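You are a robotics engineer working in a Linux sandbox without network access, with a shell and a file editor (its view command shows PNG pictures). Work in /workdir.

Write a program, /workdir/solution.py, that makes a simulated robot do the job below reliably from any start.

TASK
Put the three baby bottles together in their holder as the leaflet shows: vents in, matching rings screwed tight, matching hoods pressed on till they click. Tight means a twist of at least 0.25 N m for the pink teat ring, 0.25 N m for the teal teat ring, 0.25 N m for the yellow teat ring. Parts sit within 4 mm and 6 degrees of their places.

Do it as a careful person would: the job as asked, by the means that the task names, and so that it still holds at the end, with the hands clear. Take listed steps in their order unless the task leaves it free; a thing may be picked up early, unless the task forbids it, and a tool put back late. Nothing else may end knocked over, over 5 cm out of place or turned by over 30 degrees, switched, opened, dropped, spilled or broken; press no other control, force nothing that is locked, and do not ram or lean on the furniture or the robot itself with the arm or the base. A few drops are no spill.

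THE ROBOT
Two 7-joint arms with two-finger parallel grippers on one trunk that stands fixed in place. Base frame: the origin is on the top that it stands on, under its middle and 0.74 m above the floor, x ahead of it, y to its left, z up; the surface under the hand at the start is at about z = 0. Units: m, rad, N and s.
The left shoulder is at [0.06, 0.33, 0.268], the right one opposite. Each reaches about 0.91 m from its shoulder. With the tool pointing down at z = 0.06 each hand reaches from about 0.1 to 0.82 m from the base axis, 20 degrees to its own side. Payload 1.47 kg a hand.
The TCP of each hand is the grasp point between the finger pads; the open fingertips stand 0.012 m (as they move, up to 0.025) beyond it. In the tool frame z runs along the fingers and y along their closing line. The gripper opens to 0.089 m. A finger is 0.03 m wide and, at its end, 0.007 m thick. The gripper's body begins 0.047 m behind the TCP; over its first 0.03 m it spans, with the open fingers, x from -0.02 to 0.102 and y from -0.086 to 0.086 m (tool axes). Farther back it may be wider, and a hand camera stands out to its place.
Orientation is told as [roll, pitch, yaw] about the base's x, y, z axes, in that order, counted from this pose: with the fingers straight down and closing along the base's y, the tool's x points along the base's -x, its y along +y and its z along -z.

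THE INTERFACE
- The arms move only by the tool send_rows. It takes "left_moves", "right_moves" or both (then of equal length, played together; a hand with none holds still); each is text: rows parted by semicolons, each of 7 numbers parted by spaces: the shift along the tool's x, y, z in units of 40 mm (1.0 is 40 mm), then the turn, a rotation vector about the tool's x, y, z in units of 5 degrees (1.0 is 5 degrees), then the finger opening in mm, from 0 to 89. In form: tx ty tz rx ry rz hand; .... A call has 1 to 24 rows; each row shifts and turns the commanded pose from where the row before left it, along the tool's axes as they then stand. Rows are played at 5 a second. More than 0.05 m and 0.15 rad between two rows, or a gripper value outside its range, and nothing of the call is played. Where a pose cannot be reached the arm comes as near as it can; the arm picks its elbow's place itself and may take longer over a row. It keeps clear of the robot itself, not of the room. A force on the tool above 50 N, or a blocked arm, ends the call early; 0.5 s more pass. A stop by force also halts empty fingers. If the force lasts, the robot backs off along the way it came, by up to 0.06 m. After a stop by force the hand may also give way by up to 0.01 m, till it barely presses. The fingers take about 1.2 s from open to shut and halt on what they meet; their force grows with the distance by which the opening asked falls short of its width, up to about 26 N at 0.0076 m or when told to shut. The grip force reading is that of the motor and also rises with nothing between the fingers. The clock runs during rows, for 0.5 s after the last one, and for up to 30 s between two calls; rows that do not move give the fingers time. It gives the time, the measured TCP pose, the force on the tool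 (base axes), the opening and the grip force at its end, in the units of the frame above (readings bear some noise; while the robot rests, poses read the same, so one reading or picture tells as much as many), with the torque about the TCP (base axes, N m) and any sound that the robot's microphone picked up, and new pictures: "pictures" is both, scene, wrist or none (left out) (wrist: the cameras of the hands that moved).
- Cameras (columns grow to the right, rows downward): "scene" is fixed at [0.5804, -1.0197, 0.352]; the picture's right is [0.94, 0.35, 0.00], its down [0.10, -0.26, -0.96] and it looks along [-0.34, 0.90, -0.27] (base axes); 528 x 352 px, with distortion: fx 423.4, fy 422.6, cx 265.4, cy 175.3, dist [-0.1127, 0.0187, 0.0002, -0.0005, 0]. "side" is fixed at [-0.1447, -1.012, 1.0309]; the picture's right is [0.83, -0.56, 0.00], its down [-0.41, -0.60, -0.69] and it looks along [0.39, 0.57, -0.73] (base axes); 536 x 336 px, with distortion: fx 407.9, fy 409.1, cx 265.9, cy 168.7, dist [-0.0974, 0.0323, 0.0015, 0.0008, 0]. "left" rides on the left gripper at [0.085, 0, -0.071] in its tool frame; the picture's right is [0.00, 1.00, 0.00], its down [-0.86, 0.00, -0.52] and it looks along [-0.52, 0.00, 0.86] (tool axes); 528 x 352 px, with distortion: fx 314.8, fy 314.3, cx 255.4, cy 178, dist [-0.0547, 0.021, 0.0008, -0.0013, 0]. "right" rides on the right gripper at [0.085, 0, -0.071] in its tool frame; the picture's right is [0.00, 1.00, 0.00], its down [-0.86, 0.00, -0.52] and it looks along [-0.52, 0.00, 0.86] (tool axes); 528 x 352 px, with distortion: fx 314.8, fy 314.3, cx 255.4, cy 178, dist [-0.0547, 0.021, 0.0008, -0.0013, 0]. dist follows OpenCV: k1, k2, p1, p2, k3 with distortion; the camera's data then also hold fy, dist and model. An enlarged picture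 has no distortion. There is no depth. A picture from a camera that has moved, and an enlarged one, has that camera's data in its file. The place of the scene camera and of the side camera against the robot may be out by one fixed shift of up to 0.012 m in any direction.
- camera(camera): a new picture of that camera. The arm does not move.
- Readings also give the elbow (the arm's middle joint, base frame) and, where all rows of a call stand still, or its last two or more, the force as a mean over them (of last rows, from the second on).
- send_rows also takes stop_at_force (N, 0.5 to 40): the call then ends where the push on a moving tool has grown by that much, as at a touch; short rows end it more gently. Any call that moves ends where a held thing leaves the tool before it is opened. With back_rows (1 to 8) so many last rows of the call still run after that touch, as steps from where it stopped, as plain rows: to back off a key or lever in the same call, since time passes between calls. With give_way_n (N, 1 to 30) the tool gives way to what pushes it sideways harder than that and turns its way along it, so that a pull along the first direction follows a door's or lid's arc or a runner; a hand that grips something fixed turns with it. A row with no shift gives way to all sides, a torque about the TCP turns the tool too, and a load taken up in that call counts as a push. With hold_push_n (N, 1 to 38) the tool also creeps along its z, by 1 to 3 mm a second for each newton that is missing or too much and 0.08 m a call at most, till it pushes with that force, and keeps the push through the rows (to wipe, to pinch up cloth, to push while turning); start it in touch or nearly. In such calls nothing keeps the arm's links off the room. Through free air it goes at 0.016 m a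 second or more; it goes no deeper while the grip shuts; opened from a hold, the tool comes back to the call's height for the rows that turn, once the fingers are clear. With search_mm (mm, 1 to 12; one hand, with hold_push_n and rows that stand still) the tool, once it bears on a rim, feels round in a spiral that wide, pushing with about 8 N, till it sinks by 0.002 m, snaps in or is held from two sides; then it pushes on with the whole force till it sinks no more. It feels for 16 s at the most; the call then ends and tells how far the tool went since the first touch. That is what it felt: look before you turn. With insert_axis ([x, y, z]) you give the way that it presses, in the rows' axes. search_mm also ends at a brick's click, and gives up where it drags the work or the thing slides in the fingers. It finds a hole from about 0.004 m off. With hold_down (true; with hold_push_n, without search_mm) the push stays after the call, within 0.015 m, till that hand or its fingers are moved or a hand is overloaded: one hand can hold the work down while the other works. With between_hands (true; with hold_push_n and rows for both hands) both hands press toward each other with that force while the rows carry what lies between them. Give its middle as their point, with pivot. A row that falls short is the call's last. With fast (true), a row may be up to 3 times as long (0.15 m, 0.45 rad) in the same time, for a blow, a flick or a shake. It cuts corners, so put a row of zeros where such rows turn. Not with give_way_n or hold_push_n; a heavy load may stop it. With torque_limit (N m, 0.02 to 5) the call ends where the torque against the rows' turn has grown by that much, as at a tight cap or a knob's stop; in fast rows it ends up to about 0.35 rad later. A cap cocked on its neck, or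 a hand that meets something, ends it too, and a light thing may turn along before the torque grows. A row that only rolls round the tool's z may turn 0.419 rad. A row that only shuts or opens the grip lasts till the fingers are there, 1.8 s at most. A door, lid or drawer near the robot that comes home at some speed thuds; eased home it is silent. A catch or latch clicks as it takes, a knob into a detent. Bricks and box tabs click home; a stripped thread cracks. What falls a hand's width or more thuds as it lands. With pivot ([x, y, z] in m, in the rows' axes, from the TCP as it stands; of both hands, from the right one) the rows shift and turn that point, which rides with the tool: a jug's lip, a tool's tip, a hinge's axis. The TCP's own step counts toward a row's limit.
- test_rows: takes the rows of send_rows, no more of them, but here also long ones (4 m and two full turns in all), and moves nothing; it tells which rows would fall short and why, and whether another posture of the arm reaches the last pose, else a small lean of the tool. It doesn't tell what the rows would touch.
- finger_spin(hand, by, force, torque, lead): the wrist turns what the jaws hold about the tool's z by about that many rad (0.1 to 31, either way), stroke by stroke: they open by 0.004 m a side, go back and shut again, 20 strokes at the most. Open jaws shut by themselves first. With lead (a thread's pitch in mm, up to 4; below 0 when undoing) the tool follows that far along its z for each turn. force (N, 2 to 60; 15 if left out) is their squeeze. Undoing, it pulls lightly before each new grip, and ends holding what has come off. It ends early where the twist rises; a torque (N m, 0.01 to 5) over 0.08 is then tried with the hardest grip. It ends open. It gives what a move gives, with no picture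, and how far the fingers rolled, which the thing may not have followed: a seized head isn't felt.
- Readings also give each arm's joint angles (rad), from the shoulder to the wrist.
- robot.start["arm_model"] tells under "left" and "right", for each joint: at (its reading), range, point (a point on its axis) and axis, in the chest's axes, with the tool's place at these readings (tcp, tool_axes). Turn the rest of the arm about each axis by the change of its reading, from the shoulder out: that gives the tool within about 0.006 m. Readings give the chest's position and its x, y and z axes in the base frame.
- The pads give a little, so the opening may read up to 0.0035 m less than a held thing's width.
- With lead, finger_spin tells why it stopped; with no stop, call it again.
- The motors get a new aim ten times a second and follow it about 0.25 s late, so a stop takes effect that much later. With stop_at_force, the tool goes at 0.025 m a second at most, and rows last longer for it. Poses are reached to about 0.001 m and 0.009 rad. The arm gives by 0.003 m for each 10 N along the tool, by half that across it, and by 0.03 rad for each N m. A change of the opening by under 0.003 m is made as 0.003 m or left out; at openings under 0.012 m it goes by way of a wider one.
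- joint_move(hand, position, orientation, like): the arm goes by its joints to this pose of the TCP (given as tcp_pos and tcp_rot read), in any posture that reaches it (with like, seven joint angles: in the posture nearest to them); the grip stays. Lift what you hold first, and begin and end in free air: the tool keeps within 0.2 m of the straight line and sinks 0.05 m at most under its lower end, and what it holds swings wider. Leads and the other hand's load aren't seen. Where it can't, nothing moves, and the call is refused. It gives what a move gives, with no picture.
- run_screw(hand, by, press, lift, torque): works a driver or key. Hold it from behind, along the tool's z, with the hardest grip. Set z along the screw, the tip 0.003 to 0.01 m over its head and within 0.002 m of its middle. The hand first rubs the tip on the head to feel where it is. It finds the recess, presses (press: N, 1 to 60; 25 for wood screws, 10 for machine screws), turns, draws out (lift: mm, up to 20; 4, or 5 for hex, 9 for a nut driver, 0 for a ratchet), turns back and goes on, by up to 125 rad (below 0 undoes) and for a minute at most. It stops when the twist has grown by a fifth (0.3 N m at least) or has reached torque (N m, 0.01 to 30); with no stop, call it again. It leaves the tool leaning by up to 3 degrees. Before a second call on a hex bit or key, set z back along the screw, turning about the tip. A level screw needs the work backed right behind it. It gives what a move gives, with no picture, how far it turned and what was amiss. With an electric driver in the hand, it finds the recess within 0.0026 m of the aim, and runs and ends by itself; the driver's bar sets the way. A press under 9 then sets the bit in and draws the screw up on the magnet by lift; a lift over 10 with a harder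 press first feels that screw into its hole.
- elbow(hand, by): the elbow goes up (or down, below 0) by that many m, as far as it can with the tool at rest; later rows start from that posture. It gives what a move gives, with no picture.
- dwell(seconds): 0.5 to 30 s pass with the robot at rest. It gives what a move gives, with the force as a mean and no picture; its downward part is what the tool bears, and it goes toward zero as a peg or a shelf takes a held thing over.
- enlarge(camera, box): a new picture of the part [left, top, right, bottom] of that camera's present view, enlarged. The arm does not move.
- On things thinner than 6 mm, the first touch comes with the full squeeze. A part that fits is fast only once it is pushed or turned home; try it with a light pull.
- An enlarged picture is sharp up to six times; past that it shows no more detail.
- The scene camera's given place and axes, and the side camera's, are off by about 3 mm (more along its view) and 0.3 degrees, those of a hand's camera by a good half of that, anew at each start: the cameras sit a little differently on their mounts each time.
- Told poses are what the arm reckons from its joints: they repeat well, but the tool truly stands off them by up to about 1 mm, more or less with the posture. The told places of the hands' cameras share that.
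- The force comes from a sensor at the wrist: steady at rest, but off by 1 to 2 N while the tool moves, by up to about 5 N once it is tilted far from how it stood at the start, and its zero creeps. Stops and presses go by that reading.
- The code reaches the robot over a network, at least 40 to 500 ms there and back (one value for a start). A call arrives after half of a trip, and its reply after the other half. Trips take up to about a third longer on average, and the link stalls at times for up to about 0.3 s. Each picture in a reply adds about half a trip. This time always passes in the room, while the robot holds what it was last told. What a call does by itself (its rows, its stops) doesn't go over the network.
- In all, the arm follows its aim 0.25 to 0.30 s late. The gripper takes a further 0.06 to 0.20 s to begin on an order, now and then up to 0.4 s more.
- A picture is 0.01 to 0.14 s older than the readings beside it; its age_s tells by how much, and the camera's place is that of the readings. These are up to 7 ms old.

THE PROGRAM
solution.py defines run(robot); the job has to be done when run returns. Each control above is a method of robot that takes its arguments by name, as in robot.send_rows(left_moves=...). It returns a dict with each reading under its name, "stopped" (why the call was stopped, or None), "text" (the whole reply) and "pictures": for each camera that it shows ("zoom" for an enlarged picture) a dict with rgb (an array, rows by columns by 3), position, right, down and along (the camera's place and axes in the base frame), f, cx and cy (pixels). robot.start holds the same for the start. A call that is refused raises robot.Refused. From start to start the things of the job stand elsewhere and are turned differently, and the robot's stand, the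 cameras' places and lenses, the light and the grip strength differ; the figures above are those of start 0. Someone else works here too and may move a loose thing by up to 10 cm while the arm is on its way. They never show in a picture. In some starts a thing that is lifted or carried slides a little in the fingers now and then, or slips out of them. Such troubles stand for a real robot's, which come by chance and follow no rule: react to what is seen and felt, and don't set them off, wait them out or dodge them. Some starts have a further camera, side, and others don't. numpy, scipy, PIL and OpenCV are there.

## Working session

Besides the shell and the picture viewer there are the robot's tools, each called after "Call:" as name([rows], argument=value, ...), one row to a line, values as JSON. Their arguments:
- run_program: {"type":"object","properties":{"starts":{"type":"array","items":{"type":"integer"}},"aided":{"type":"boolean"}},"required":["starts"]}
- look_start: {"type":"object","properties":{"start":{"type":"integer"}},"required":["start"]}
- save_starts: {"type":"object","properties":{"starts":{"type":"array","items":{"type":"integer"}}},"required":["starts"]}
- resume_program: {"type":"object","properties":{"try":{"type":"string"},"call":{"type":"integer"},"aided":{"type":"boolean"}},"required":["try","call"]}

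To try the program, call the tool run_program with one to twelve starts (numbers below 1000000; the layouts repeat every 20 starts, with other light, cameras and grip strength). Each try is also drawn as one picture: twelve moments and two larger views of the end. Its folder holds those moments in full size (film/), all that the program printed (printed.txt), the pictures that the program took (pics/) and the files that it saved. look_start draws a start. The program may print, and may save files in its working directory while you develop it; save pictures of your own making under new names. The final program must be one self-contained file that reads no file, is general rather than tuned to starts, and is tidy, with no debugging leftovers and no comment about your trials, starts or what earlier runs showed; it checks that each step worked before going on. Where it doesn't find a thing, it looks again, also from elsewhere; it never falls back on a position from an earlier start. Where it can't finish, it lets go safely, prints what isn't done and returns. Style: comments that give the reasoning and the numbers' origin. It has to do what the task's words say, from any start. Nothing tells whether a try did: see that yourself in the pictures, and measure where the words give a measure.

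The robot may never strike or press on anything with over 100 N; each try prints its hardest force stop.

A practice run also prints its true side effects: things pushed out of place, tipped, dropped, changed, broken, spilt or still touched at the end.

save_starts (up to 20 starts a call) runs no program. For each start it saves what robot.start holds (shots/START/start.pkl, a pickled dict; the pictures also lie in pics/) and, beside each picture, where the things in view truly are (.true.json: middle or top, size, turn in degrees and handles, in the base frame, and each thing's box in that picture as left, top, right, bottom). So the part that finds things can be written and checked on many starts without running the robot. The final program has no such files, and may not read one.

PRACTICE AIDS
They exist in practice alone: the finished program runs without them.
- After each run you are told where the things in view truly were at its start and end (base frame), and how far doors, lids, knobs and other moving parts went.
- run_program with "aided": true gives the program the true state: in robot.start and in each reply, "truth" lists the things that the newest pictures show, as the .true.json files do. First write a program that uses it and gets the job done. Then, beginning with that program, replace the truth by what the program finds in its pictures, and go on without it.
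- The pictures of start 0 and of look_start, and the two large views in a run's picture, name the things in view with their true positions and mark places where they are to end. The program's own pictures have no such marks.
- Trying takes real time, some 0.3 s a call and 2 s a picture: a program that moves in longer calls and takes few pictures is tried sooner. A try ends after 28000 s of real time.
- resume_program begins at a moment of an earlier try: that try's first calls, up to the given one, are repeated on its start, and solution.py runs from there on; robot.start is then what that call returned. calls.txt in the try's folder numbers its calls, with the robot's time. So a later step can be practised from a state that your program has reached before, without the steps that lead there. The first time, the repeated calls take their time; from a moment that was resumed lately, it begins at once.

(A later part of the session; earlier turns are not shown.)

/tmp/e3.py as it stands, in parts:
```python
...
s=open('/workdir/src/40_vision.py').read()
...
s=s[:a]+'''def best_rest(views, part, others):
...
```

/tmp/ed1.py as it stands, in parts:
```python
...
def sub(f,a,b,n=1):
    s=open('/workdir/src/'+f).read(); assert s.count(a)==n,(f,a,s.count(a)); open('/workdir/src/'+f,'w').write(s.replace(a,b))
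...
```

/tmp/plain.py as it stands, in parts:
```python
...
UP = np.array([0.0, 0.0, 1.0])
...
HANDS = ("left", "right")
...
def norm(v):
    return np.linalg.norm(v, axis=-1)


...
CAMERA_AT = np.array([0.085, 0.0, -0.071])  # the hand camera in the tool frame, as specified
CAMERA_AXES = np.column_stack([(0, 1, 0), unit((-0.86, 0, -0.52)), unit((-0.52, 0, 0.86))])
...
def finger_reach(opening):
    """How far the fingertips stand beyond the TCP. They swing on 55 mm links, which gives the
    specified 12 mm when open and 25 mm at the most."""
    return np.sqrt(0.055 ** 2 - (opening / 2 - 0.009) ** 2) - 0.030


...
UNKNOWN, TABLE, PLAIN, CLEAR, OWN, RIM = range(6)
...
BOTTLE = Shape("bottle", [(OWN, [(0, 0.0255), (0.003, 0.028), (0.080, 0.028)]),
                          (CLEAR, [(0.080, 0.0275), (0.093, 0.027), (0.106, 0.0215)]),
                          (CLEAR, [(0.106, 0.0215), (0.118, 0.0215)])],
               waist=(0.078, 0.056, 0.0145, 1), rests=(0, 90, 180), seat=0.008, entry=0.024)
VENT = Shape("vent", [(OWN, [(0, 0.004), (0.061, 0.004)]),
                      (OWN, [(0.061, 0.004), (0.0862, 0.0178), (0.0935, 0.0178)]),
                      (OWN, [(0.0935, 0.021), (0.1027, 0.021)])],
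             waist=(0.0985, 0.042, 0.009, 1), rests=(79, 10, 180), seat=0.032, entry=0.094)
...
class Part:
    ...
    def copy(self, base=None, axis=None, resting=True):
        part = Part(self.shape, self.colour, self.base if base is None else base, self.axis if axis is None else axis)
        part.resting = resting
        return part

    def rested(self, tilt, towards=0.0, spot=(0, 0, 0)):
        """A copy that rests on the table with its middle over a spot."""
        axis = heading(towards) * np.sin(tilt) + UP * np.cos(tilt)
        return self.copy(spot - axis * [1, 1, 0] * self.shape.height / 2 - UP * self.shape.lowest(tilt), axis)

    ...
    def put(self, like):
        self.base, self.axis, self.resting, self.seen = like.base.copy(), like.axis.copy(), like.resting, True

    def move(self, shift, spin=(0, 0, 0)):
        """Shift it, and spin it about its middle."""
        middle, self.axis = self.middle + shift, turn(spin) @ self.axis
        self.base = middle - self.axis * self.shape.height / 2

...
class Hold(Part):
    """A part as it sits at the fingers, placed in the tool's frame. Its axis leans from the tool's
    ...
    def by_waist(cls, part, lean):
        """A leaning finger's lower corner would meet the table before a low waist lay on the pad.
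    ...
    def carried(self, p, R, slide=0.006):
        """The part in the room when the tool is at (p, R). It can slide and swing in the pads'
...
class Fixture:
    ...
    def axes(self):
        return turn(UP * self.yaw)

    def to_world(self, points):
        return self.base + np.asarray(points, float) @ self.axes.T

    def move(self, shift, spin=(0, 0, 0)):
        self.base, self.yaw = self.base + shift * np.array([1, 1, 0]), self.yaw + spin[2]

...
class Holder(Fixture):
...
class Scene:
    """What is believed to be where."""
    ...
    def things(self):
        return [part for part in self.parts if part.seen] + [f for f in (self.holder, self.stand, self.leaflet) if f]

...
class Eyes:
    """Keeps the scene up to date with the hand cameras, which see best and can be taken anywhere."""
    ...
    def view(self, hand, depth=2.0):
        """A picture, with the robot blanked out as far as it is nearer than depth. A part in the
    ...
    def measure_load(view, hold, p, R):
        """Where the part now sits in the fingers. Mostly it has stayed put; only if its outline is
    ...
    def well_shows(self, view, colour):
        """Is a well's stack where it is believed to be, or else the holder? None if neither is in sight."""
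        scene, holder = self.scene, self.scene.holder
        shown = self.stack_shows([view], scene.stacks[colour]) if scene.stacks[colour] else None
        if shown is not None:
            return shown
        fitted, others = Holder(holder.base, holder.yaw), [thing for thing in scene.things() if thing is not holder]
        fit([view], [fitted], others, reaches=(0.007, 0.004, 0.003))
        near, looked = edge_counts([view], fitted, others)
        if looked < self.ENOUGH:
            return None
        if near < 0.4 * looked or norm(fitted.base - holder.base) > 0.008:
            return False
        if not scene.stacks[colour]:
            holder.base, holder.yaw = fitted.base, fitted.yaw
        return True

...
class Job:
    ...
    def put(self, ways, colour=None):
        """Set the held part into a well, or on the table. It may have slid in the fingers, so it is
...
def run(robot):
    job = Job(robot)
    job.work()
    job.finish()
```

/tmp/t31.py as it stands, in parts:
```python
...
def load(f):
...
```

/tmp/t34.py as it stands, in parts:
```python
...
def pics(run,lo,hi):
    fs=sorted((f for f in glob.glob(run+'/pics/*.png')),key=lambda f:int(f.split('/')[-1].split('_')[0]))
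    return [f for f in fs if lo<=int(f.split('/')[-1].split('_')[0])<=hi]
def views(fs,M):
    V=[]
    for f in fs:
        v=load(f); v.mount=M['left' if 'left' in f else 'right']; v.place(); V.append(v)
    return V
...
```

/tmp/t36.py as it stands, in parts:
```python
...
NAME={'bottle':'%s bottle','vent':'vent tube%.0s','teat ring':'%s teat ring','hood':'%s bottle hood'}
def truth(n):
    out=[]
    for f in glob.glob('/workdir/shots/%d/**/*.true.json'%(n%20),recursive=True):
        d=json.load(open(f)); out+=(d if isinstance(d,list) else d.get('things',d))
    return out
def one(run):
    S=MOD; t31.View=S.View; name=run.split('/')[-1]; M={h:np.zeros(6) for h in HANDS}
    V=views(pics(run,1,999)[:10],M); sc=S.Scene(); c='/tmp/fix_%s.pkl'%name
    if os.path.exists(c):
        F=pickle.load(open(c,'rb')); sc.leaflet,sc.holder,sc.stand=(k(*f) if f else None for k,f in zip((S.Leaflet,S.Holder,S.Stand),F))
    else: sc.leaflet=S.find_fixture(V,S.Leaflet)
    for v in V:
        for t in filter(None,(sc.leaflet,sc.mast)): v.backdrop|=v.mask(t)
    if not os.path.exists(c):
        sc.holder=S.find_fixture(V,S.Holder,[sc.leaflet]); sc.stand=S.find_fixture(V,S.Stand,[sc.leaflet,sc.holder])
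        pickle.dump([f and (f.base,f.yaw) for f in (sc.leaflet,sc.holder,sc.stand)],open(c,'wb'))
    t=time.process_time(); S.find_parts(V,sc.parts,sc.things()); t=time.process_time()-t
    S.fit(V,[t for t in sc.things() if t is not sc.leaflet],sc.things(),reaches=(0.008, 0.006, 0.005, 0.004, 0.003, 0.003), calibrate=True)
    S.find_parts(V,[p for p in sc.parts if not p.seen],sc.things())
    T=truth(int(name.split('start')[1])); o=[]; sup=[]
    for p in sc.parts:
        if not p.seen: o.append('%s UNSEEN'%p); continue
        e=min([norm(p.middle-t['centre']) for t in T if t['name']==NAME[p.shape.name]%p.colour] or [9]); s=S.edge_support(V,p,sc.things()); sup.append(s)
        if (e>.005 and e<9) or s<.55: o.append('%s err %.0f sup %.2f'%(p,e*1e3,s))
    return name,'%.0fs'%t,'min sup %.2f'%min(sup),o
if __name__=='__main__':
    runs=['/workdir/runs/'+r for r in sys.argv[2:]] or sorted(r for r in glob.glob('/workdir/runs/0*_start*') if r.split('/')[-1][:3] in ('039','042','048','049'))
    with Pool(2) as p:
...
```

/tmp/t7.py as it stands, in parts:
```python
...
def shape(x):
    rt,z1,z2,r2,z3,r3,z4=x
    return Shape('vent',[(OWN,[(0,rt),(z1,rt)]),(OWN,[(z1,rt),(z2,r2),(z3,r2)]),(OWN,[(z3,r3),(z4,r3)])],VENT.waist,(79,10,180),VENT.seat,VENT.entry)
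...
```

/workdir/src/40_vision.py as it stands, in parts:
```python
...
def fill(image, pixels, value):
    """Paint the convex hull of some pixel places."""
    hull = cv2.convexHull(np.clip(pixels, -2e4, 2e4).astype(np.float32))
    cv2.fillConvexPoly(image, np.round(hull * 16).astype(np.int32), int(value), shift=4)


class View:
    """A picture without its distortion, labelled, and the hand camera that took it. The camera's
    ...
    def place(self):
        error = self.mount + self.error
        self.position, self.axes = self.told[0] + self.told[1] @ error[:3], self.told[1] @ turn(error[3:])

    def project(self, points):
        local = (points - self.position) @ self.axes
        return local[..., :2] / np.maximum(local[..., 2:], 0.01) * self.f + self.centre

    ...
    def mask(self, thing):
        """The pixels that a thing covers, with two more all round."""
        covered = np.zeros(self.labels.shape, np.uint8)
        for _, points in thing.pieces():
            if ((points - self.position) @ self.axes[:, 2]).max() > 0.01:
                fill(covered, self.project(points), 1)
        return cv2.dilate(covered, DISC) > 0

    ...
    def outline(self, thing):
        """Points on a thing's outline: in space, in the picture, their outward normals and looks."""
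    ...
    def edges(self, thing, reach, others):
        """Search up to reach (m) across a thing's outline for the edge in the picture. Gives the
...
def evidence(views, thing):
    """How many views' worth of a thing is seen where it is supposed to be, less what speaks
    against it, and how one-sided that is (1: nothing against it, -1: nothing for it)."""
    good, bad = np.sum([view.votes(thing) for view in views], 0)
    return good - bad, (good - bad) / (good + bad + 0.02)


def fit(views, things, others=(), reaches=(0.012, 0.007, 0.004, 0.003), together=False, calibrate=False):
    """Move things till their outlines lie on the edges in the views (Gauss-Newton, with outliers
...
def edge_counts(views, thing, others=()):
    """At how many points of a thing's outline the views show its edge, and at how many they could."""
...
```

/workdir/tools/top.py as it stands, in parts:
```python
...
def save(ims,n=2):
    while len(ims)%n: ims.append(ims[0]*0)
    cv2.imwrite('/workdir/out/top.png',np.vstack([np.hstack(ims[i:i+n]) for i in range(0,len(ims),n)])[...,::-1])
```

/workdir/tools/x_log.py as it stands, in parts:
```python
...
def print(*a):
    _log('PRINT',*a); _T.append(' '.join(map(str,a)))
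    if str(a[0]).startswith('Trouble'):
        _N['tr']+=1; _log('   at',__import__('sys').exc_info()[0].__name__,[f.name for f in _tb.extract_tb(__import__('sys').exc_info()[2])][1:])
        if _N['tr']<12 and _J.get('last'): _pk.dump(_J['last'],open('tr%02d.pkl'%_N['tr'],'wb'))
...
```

View /tmp/o.png

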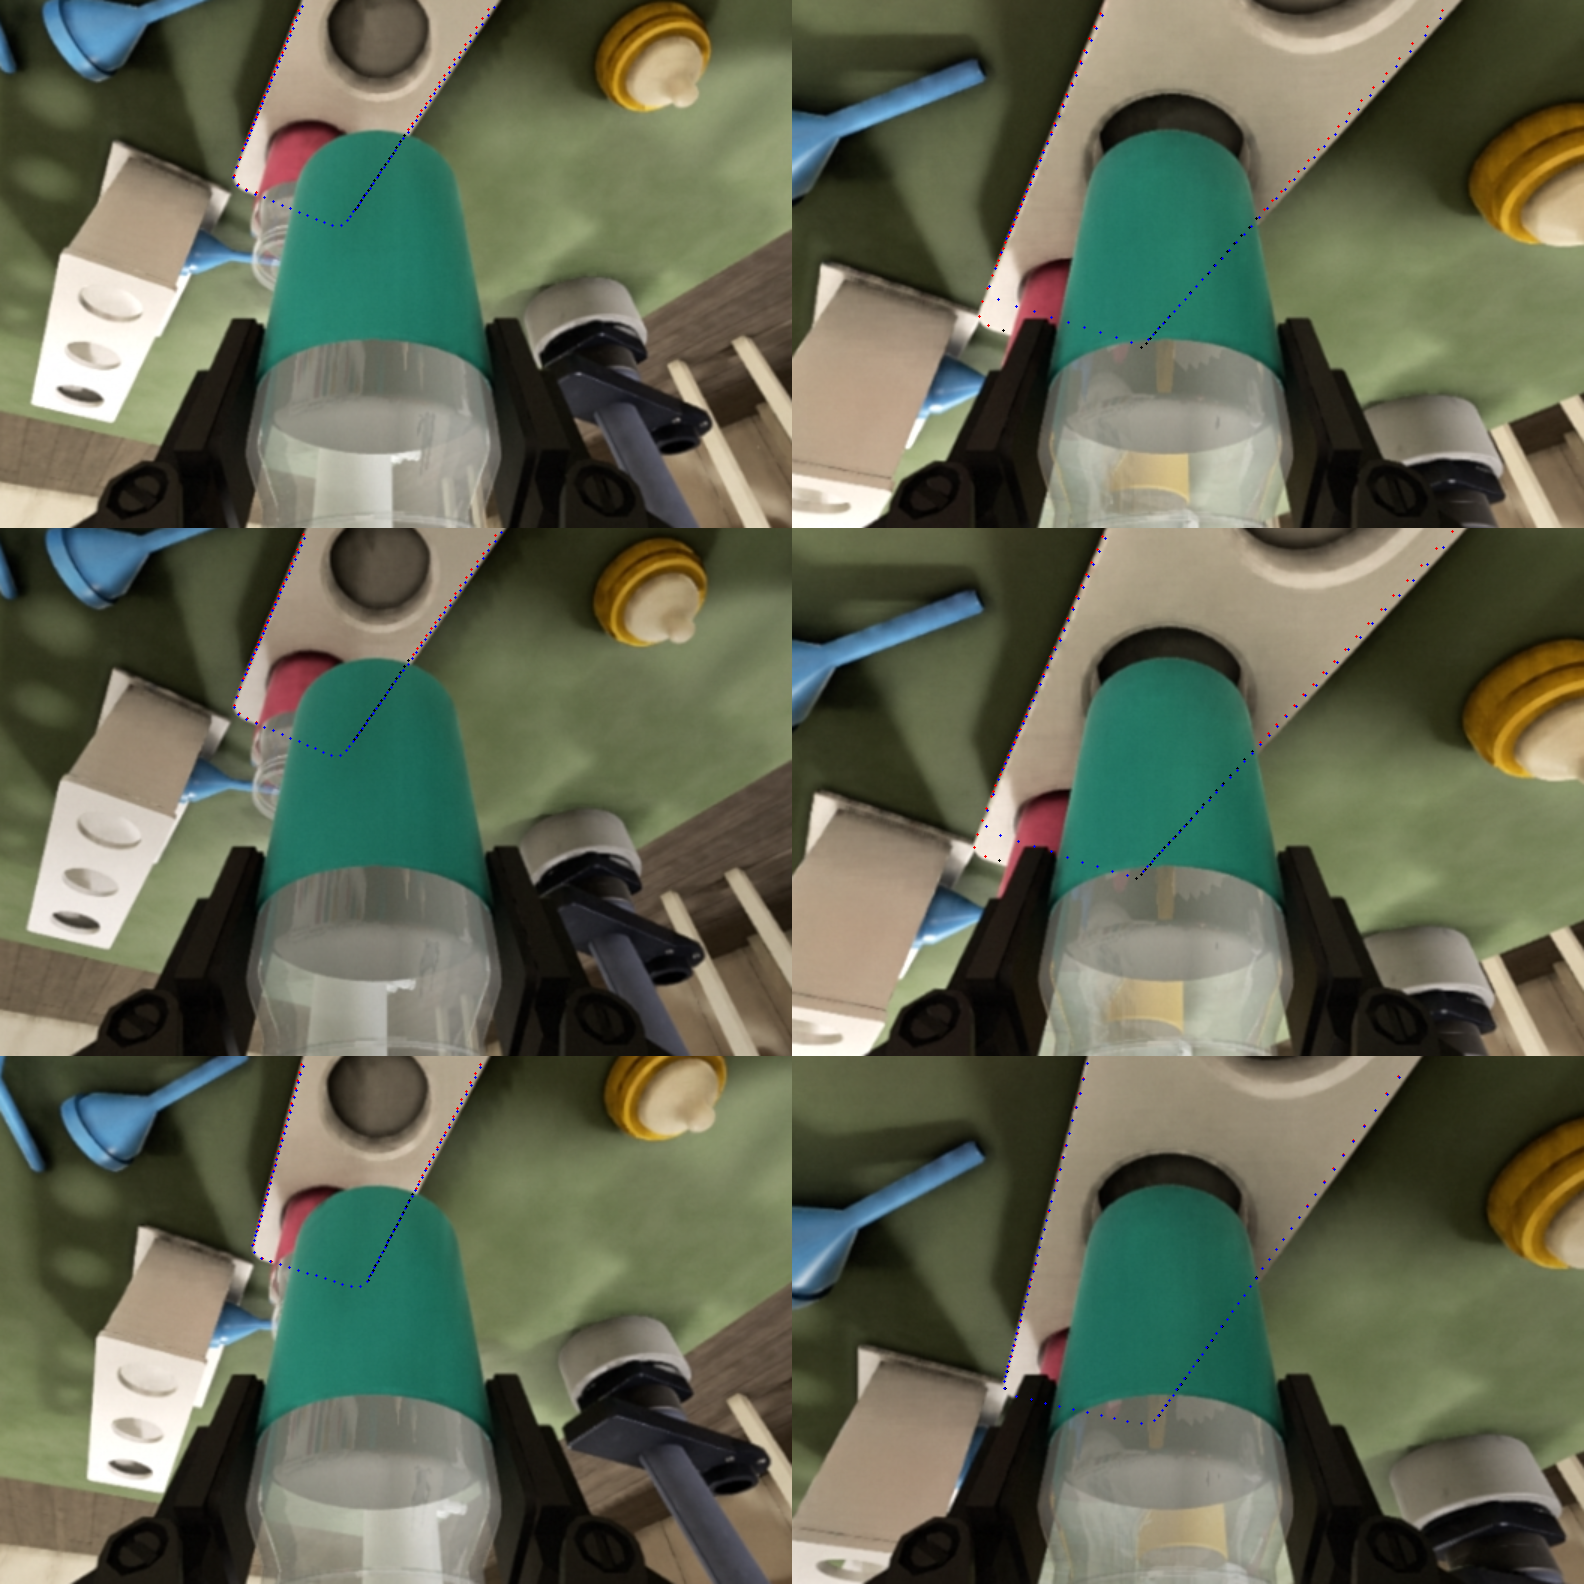

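```bash
cd /tmp; cat > /tmp/t38.py <<'EOF'
import sys; sys.argv=sys.argv[:1]+['plain']+sys.argv[1:]
from t36 import *
def one(run):
    name=run.split('/')[-1]; M={h:np.zeros(6) for h in HANDS}; fs=pics(run,1,330); V=views(fs[:10],M); sc=Scene()
    F=pickle.load(open('/tmp/fix_%s.pkl'%name,'rb')); sc.leaflet,sc.holder,sc.stand=(k(*f) for k,f in zip((Leaflet,Holder,Stand),F))
    T={t['name']:t for t in truth(int(name.split('start')[1]))}
    for p in sc.parts:
        t=T.get(NAME[p.shape.name]%p.colour)
        if t and p.shape is not VENT: p.put(p.rested(0,0,np.array(t['centre'])*[1,1,0]))
    fit(V,[t for t in sc.things() if t is not sc.leaflet],sc.things(),reaches=(0.008, 0.006, 0.005, 0.004, 0.003, 0.003), calibrate=True)
    h=sc.holder; res=[]; h0=Holder(h.base,h.yaw); last=None; H={k:Holder(h.base,h.yaw) for k in 'ab'}
    for f in fs[10:]:
        d=json.load(open(f[:-4]+'.json')); A=np.column_stack([d['right'],d['down'],d['along']]); R=Rotation.from_matrix(A@CAMERA_AXES.T).as_matrix(); p=np.array(d['position'])-R@CAMERA_AT
        wells=h.to_world([[x,0,0] for x in h.WELLS]); w=np.argmin(norm((wells-p)[:,:2]))
        if norm((wells[w]-p)[:2])>.02 or R[2,2]>-.5: continue
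        d['rgb']=np.array(Image.open(f).convert('RGB')); v=View(d,p,R,M['left' if 'left' in f else 'right']); op=.054; pad, tip = op / 2 - 0.001, finger_reach(op) + 0.0015
        for side in (-1, 1):
            finger = [(x, side * (pad + out), tip - back) for x in (-0.0165, 0.0165) for out, back in ((0, 0), (0.01, 0), (0, 0.07), (0.02, 0.04), (0.04, 0.07))]
            fill(v.labels, v.project(p + finger @ R.T), UNKNOWN)
        lean=np.arctan2(R[2,0],-R[2,2]); hold=max((Hold.by_waist(b,lean) for b in sc.parts[:3]),key=lambda o:evidence([v],o.carried(p,R))[0])
        if evidence([v],hold.carried(p,R))[0]<.3: continue
        if last and last[0] is not hold.part: last[0].put(last[0].copy(wells[last[1]]+UP*BOTTLE.seat,UP))
        last=hold.part,w; hold.part.seen=False
        v.labels[v.mask(Eyes.measure_load(v,hold,p,R))]=UNKNOWN
        others=[t for t in sc.things() if t is not h]; o=[]
        for k in 'ab':
            g=Holder(H[k].base,H[k].yaw); fit([v],[g],others,reaches=(0.007,0.004,0.003)); ends=np.sum((v.edges(g,.003,others)[1]@g.axes[:,0])**2)
            if k=='b' and ends<4: g.move(-g.axes[:,0]*((g.base-H[k].base)@g.axes[:,0]))
            near,looked=edge_counts([v],g,others); bad=near<.4*looked or norm(g.base-H[k].base)>.008
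            if looked>=40 and not bad: H[k]=g
            o.append(((g.to_world([h.WELLS[w],0,0])-wells[w])@h.axes*1e3)[:2].round(1).tolist()+[round(float(ends),1),int(looked),bool(bad)])
        res.append((name,f.split('/')[-1],o))
    return res
if __name__=='__main__':
    runs=sorted(r for r in glob.glob('/workdir/runs/0*_start*') if r.split('/')[-1][:3] in ('039','042','048','049')); A=[]
    with Pool(2) as p:
        for r in p.imap(one,runs):
            for x in r:
                A.append([o[:2] for o in x[2]])
                if any(norm(np.array(o[:2]))>2.3 or o[4] for o in x[2]): print(*x,flush=True)
    A=np.array(A); print(len(A),np.sqrt((A**2).mean(0)),np.percentile(np.abs(A),95,axis=0))
EOF
time OMP_NUM_THREADS=1 python3 t38.py
```

```text
039_start60 080_left.png [[1.1, 2.1, 1.8, 71, False], [0.0, 2.1, 1.8, 70, False]]
039_start60 104_left.png [[-0.2, 2.7, 22.7, 80, False], [-0.2, 2.6, 22.7, 80, False]]
039_start62 051_left.png [[0.9, -2.8, 6.7, 65, False], [0.9, -2.8, 6.7, 65, False]]
039_start62 077_left.png [[0.3, -2.3, 1.8, 74, False], [0.9, -2.3, 1.8, 74, False]]
042_start72 046_left.png [[-2.2, 1.1, 23.4, 86, False], [-2.2, 1.1, 23.4, 86, False]]
042_start72 114_left.png [[-3.4, -3.8, 1.9, 19, False], [-0.8, -3.8, 1.9, 19, False]]
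042_start72 117_left.png [[-4.5, -3.1, 0.9, 47, False], [-0.8, -3.1, 0.9, 45, False]]
042_start72 144_left.png [[2.9, 0.2, 1.8, 36, False], [-0.9, -0.0, 1.8, 35, False]]
042_start75 076_left.png [[-2.5, 2.1, 2.2, 20, False], [-1.2, 2.1, 2.2, 19, False]]
042_start78 049_left.png [[-2.0, -1.9, 0.6, 34, False], [0.0, -1.9, 0.6, 33, False]]
042_start85 061_left.png [[3.5, 1.0, 3.8, 57, False], [0.0, 1.0, 3.8, 56, False]]
042_start85 064_left.png [[4.1, 1.0, 1.4, 51, False], [0.0, 1.1, 1.4, 50, False]]
042_start85 086_left.png [[4.1, 1.3, 0.0, 71, False], [0.0, 1.3, 0.4, 71, False]]
042_start85 089_left.png [[4.1, 1.2, 0.0, 51, False], [0.0, 1.3, 0.0, 51, False]]
048_start101 053_right.png [[-3.3, -1.0, 22.4, 90, False], [-3.3, -1.0, 22.4, 90, False]]
048_start101 055_right.png [[-5.1, -1.1, 21.5, 67, False], [-5.1, -1.1, 21.5, 67, False]]
048_start101 095_left.png [[1.8, -0.4, 2.1, 72, False], [-5.1, -0.4, 2.1, 71, False]]
048_start101 097_left.png [[1.8, 0.3, 0.0, 60, False], [-5.1, 0.4, 0.0, 59, False]]
048_start102 049_left.png [[2.4, -1.1, 5.8, 62, False], [2.4, -1.1, 5.8, 62, False]]
048_start102 051_left.png [[2.4, -0.4, 3.4, 53, False], [2.4, -0.5, 3.4, 53, False]]
048_start102 074_left.png [[1.7, -0.4, 2.1, 73, False], [2.4, -0.4, 2.1, 73, False]]
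048_start102 077_left.png [[1.7, -0.2, 0.0, 59, False], [2.4, -0.2, 0.0, 59, False]]
048_start102 106_right.png [[-2.5, -0.4, 25.6, 64, False], [-2.5, -0.4, 25.6, 64, False]]
048_start104 197_left.png [[4.6, 1.0, 20.0, 94, False], [4.6, 1.0, 20.0, 94, False]]
048_start104 201_left.png [[5.2, 1.3, 17.8, 92, False], [5.2, 1.3, 17.8, 92, False]]
048_start104 203_left.png [[4.0, 1.2, 12.8, 86, False], [4.0, 1.2, 12.8, 86, False]]
048_start104 258_right.png [[4.4, 3.8, 6.0, 55, False], [4.4, 3.8, 6.0, 55, False]]
048_start104 260_right.png [[4.1, 4.5, 2.7, 39, False], [4.4, 4.5, 2.7, 39, False]]
048_start105 062_left.png [[2.4, 0.1, 3.5, 55, False], [0.0, 0.1, 3.5, 53, False]]
048_start105 086_left.png [[2.2, 0.7, 0.0, 70, False], [0.0, 0.7, 0.4, 70, False]]
048_start106 090_left.png [[2.0, 1.4, 0.0, 63, False], [0.4, 1.5, 0.0, 63, False]]
048_start108 052_left.png [[2.7, -0.4, 3.5, 54, False], [0.0, -0.4, 3.5, 54, False]]
048_start108 054_left.png [[2.9, -0.4, 2.2, 49, False], [0.0, -0.3, 2.2, 49, False]]
048_start112 114_left.png [[1.7, 1.8, 1.8, 35, False], [-0.4, 1.8, 1.8, 34, False]]
049_start111 054_left.png [[4.1, -1.2, 5.7, 63, False], [4.1, -1.2, 5.7, 63, False]]
049_start111 056_left.png [[4.7, -1.6, 3.4, 53, False], [4.1, -1.6, 3.4, 52, False]]
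049_start111 079_left.png [[4.5, -1.7, 3.0, 50, False], [4.1, -1.8, 3.0, 50, False]]
049_start111 081_left.png [[5.0, -2.0, 1.4, 60, False], [4.1, -2.0, 1.4, 60, False]]
049_start113 082_left.png [[-31.7, 1.4, 0.0, 46, True], [0.0, 0.9, 0.0, 54, False]]
049_start113 141_left.png [[-27.4, 1.5, 0.0, 47, True], [0.0, 1.0, 0.0, 55, False]]
049_start115 053_left.png [[-2.7, 0.1, 21.0, 92, False], [-2.7, 0.1, 21.0, 92, False]]
049_start115 078_left.png [[-3.6, 0.9, 2.2, 21, False], [-2.7, 0.9, 2.2, 20, False]]
049_start115 081_left.png [[-3.4, 0.1, 1.0, 44, False], [-2.7, 0.2, 1.0, 44, False]]
049_start115 116_left.png [[-0.1, -0.1, 1.3, 53, False], [-2.7, -0.1, 1.3, 53, False]]
049_start115 118_left.png [[0.5, 0.1, 0.4, 40, False], [-2.7, 0.1, 0.4, 40, False]]
049_start116 057_left.png [[-1.4, -2.2, 25.7, 92, False], [-1.4, -2.2, 25.7, 92, False]]
049_start116 095_left.png [[-1.4, -2.1, 0.0, 68, False], [-1.4, -2.1, 0.0, 68, False]]
049_start116 097_left.png [[-1.4, -2.3, 0.0, 39, False], [-1.4, -2.3, 0.0, 39, False]]
049_start118 046_left.png [[0.2, 2.8, 6.5, 34, False], [0.2, 2.8, 6.5, 34, False]]
049_start118 073_left.png [[1.8, 2.5, 3.9, 53, False], [0.0, 2.6, 3.9, 53, False]]
049_start118 075_left.png [[2.2, 2.8, 0.3, 44, False], [0.0, 2.8, 0.3, 43, False]]
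049_start118 097_left.png [[1.8, 2.2, 6.0, 52, False], [1.8, 2.2, 6.0, 52, False]]
049_start118 100_left.png [[2.3, 1.9, 2.7, 39, False], [1.8, 1.9, 2.7, 39, False]]
049_start119 059_left.png [[-0.2, -2.5, 1.5, 51, False], [-0.0, -2.5, 1.5, 51, False]]
049_start119 098_left.png [[-1.5, -2.2, 0.4, 53, False], [-0.0, -2.3, 0.4, 54, False]]
049_start119 133_left.png [[-1.3, -2.9, 22.6, 85, False], [-1.3, -2.8, 22.6, 85, False]]
049_start119 135_left.png [[-1.2, -3.0, 25.2, 64, False], [-1.2, -3.0, 25.2, 64, False]]
049_start124 096_left.png [[2.8, 0.7, 1.7, 58, False], [1.8, 0.7, 1.7, 58, False]]
049_start124 130_left.png [[3.0, 0.6, 3.4, 38, False], [1.9, 0.6, 3.4, 39, False]]
049_start125 063_left.png [[1.4, -2.2, 1.4, 47, False], [-0.0, -2.2, 1.4, 48, False]]
049_start125 088_left.png [[1.3, -2.2, 0.0, 49, False], [-0.0, -2.2, 0.0, 50, False]]
295 [[2.91 1.2 ]
 [1.3  1.2 ]] [[4.03 2.2 ]
 [2.7  2.23]]
real	1m2.080s
user	1m56.831s
sys	0m2.538s
```

```bash
cd /tmp; sed -e 's/^        res.append((name,f.split(.\/.)\[-1\],o))/        res.append((name,f.split("\/")[-1],o)); draw(v,d,h0,g,others,name,f)/' -e '/^if __name__/,$d' t38.py > t39.py; cat >> t39.py <<'EOF'
OUT=[]
def draw(v,d,h0,g,others,name,f):
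    if (name,f.split('/')[-1][:3]) not in WANT: return
    im=cv2.resize(cv2.undistort(d['rgb'],v.K,np.array(d['dist'])),None,fx=1.5,fy=1.5); lab=cv2.resize(v.labels,None,fx=1.5,fy=1.5,interpolation=cv2.INTER_NEAREST)
    im2=im.copy(); im2[lab==PLAIN]=(255,255,255); im2[lab==UNKNOWN]=0
    for i in (im,im2):
        for t,c in ((h0,(255,0,0)),(g,(0,0,255))):
            for q in v.outline(t)[1]: cv2.circle(i,tuple((q*1.5+.25).round().astype(int)),1,c,-1)
    OUT.append(np.hstack([im,im2]))
WANT={('048_start101','055'),('048_start104','197'),('049_start111','054')}
for r in sorted({w[0] for w in WANT}): one('/workdir/runs/'+r)
Image.fromarray(np.vstack(OUT)).save('/tmp/o.png')
EOF
python3 t39.py
```

```text
(no output)
```

View /tmp/o.png

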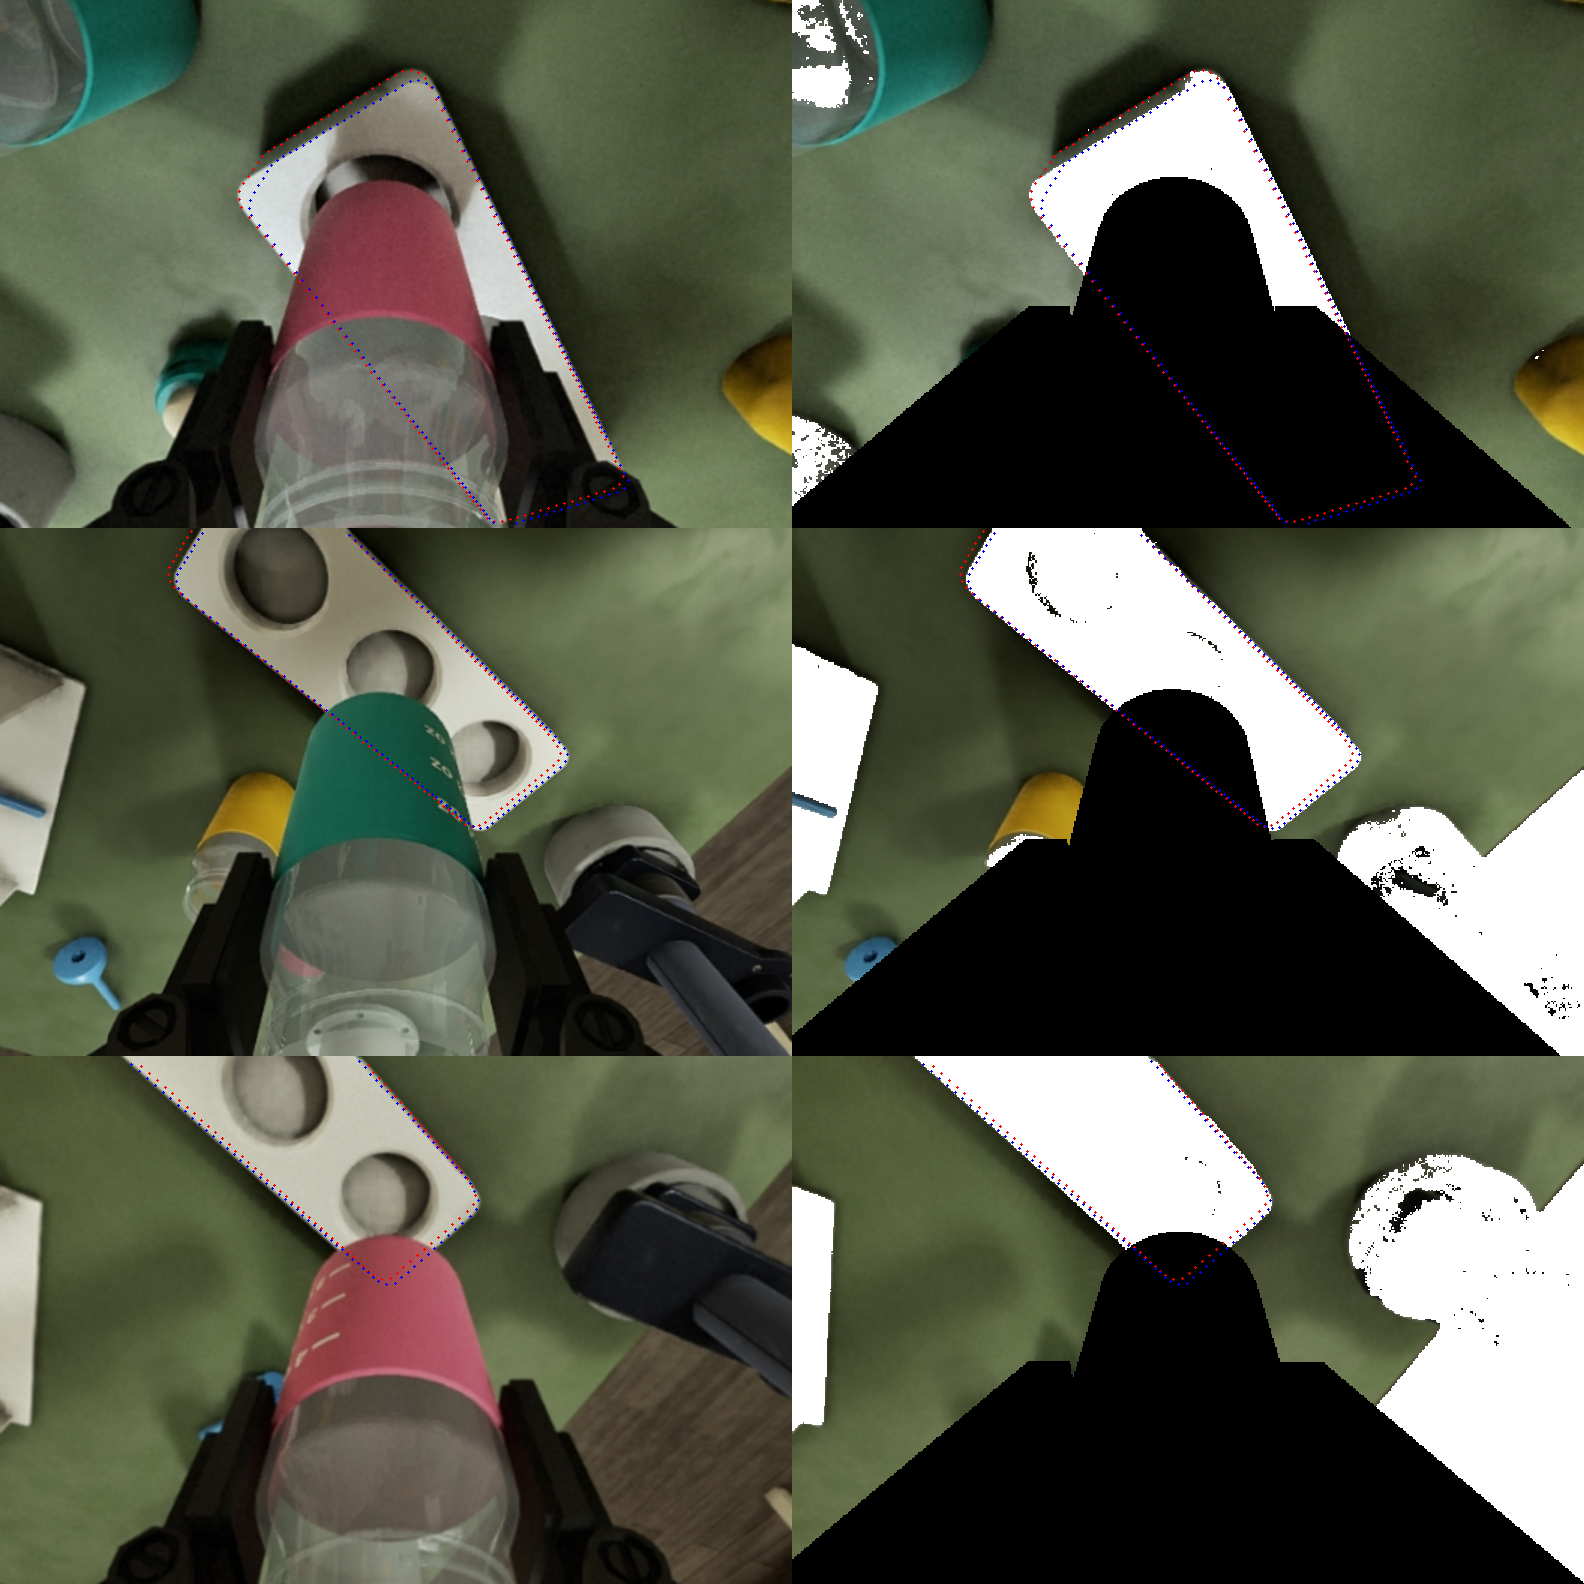

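```bash
cd /workdir; python3 - <<'EOF'
import sys; sys.path.insert(0,'/tmp')
from ed1 import sub
sub('60_eyes.py','''        fit([view], [fitted], others, reaches=(0.007, 0.004, 0.003))
        near, looked = edge_counts([view], fitted, others)
''','''        fit([view], [fitted], others, reaches=(0.007, 0.004, 0.003))
        lengthwise, across = holder.axes[:, 0], view.edges(fitted, 0.003, others)[1]
        if np.sum((across @ lengthwise) ** 2) < 4:  # with next to nothing of its ends in sight, the fit slides
            fitted.move(lengthwise * ((holder.base - fitted.base) @ lengthwise))
        near, looked = edge_counts([view], fitted, others)
''')
EOF
tools/build.sh; cp solution.py /tmp/plain.py; cp solution.py /tmp/sol_050.py; diff /tmp/sol_049.py solution.py; awk 'length>120' solution.py | wc -l; python3 -c "import ast;ast.parse(open('solution.py').read())"
```

```text
930c930,931
<     it can rest on the table, or at any tilt and height, as it might lie on other things."""
---
>     it can rest on the table, or at any tilt and height, as it might lie on other things. Of a vent
>     that lies in the stand, just the tube or just the funnel may show."""
941a943,945
>                 if resting and kind.shape is VENT and tilt == VENT.rests[0]:
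>                     for end in (guess.at(0.03), guess.at(0.09)):  # the middles of its tube and of its funnel
>                         yield guess.copy(guess.base + view.on_plane(centre, end[2]) - end)
1465c1469,1473
<         were last, then in the nooks that those views show badly."""
---
>         were last, then in the nooks that those views show badly. A glimpse of a half hidden part can
>         be misread; a right pose has over half of its outline on edges, so one with less is looked round."""
>         self.find_missing(views)
>         for part in self.scene.loose():
>             part.seen = part.seen and edge_support(views, part, self.scene.things()) > 0.4
1468c1476
<         for spots in ([], last, nooks):
---
>         for spots in (last, nooks):
1472,1474c1480,1485
<                 self.find_in_wells(views)
<                 find_parts(views, self.missing(), self.scene.things())
<                 find_parts(views, self.missing(), self.scene.things(), resting=False)
---
>                 self.find_missing(views)
> 
>     def find_missing(self, views):
>         self.find_in_wells(views)
>         find_parts(views, self.missing(), self.scene.things())
>         find_parts(views, self.missing(), self.scene.things(), resting=False)
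1503a1515,1517
>         lengthwise, across = holder.axes[:, 0], view.edges(fitted, 0.003, others)[1]
>         if np.sum((across @ lengthwise) ** 2) < 4:  # with next to nothing of its ends in sight, the fit slides
>             fitted.move(lengthwise * ((holder.base - fitted.base) @ lengthwise))
0
```

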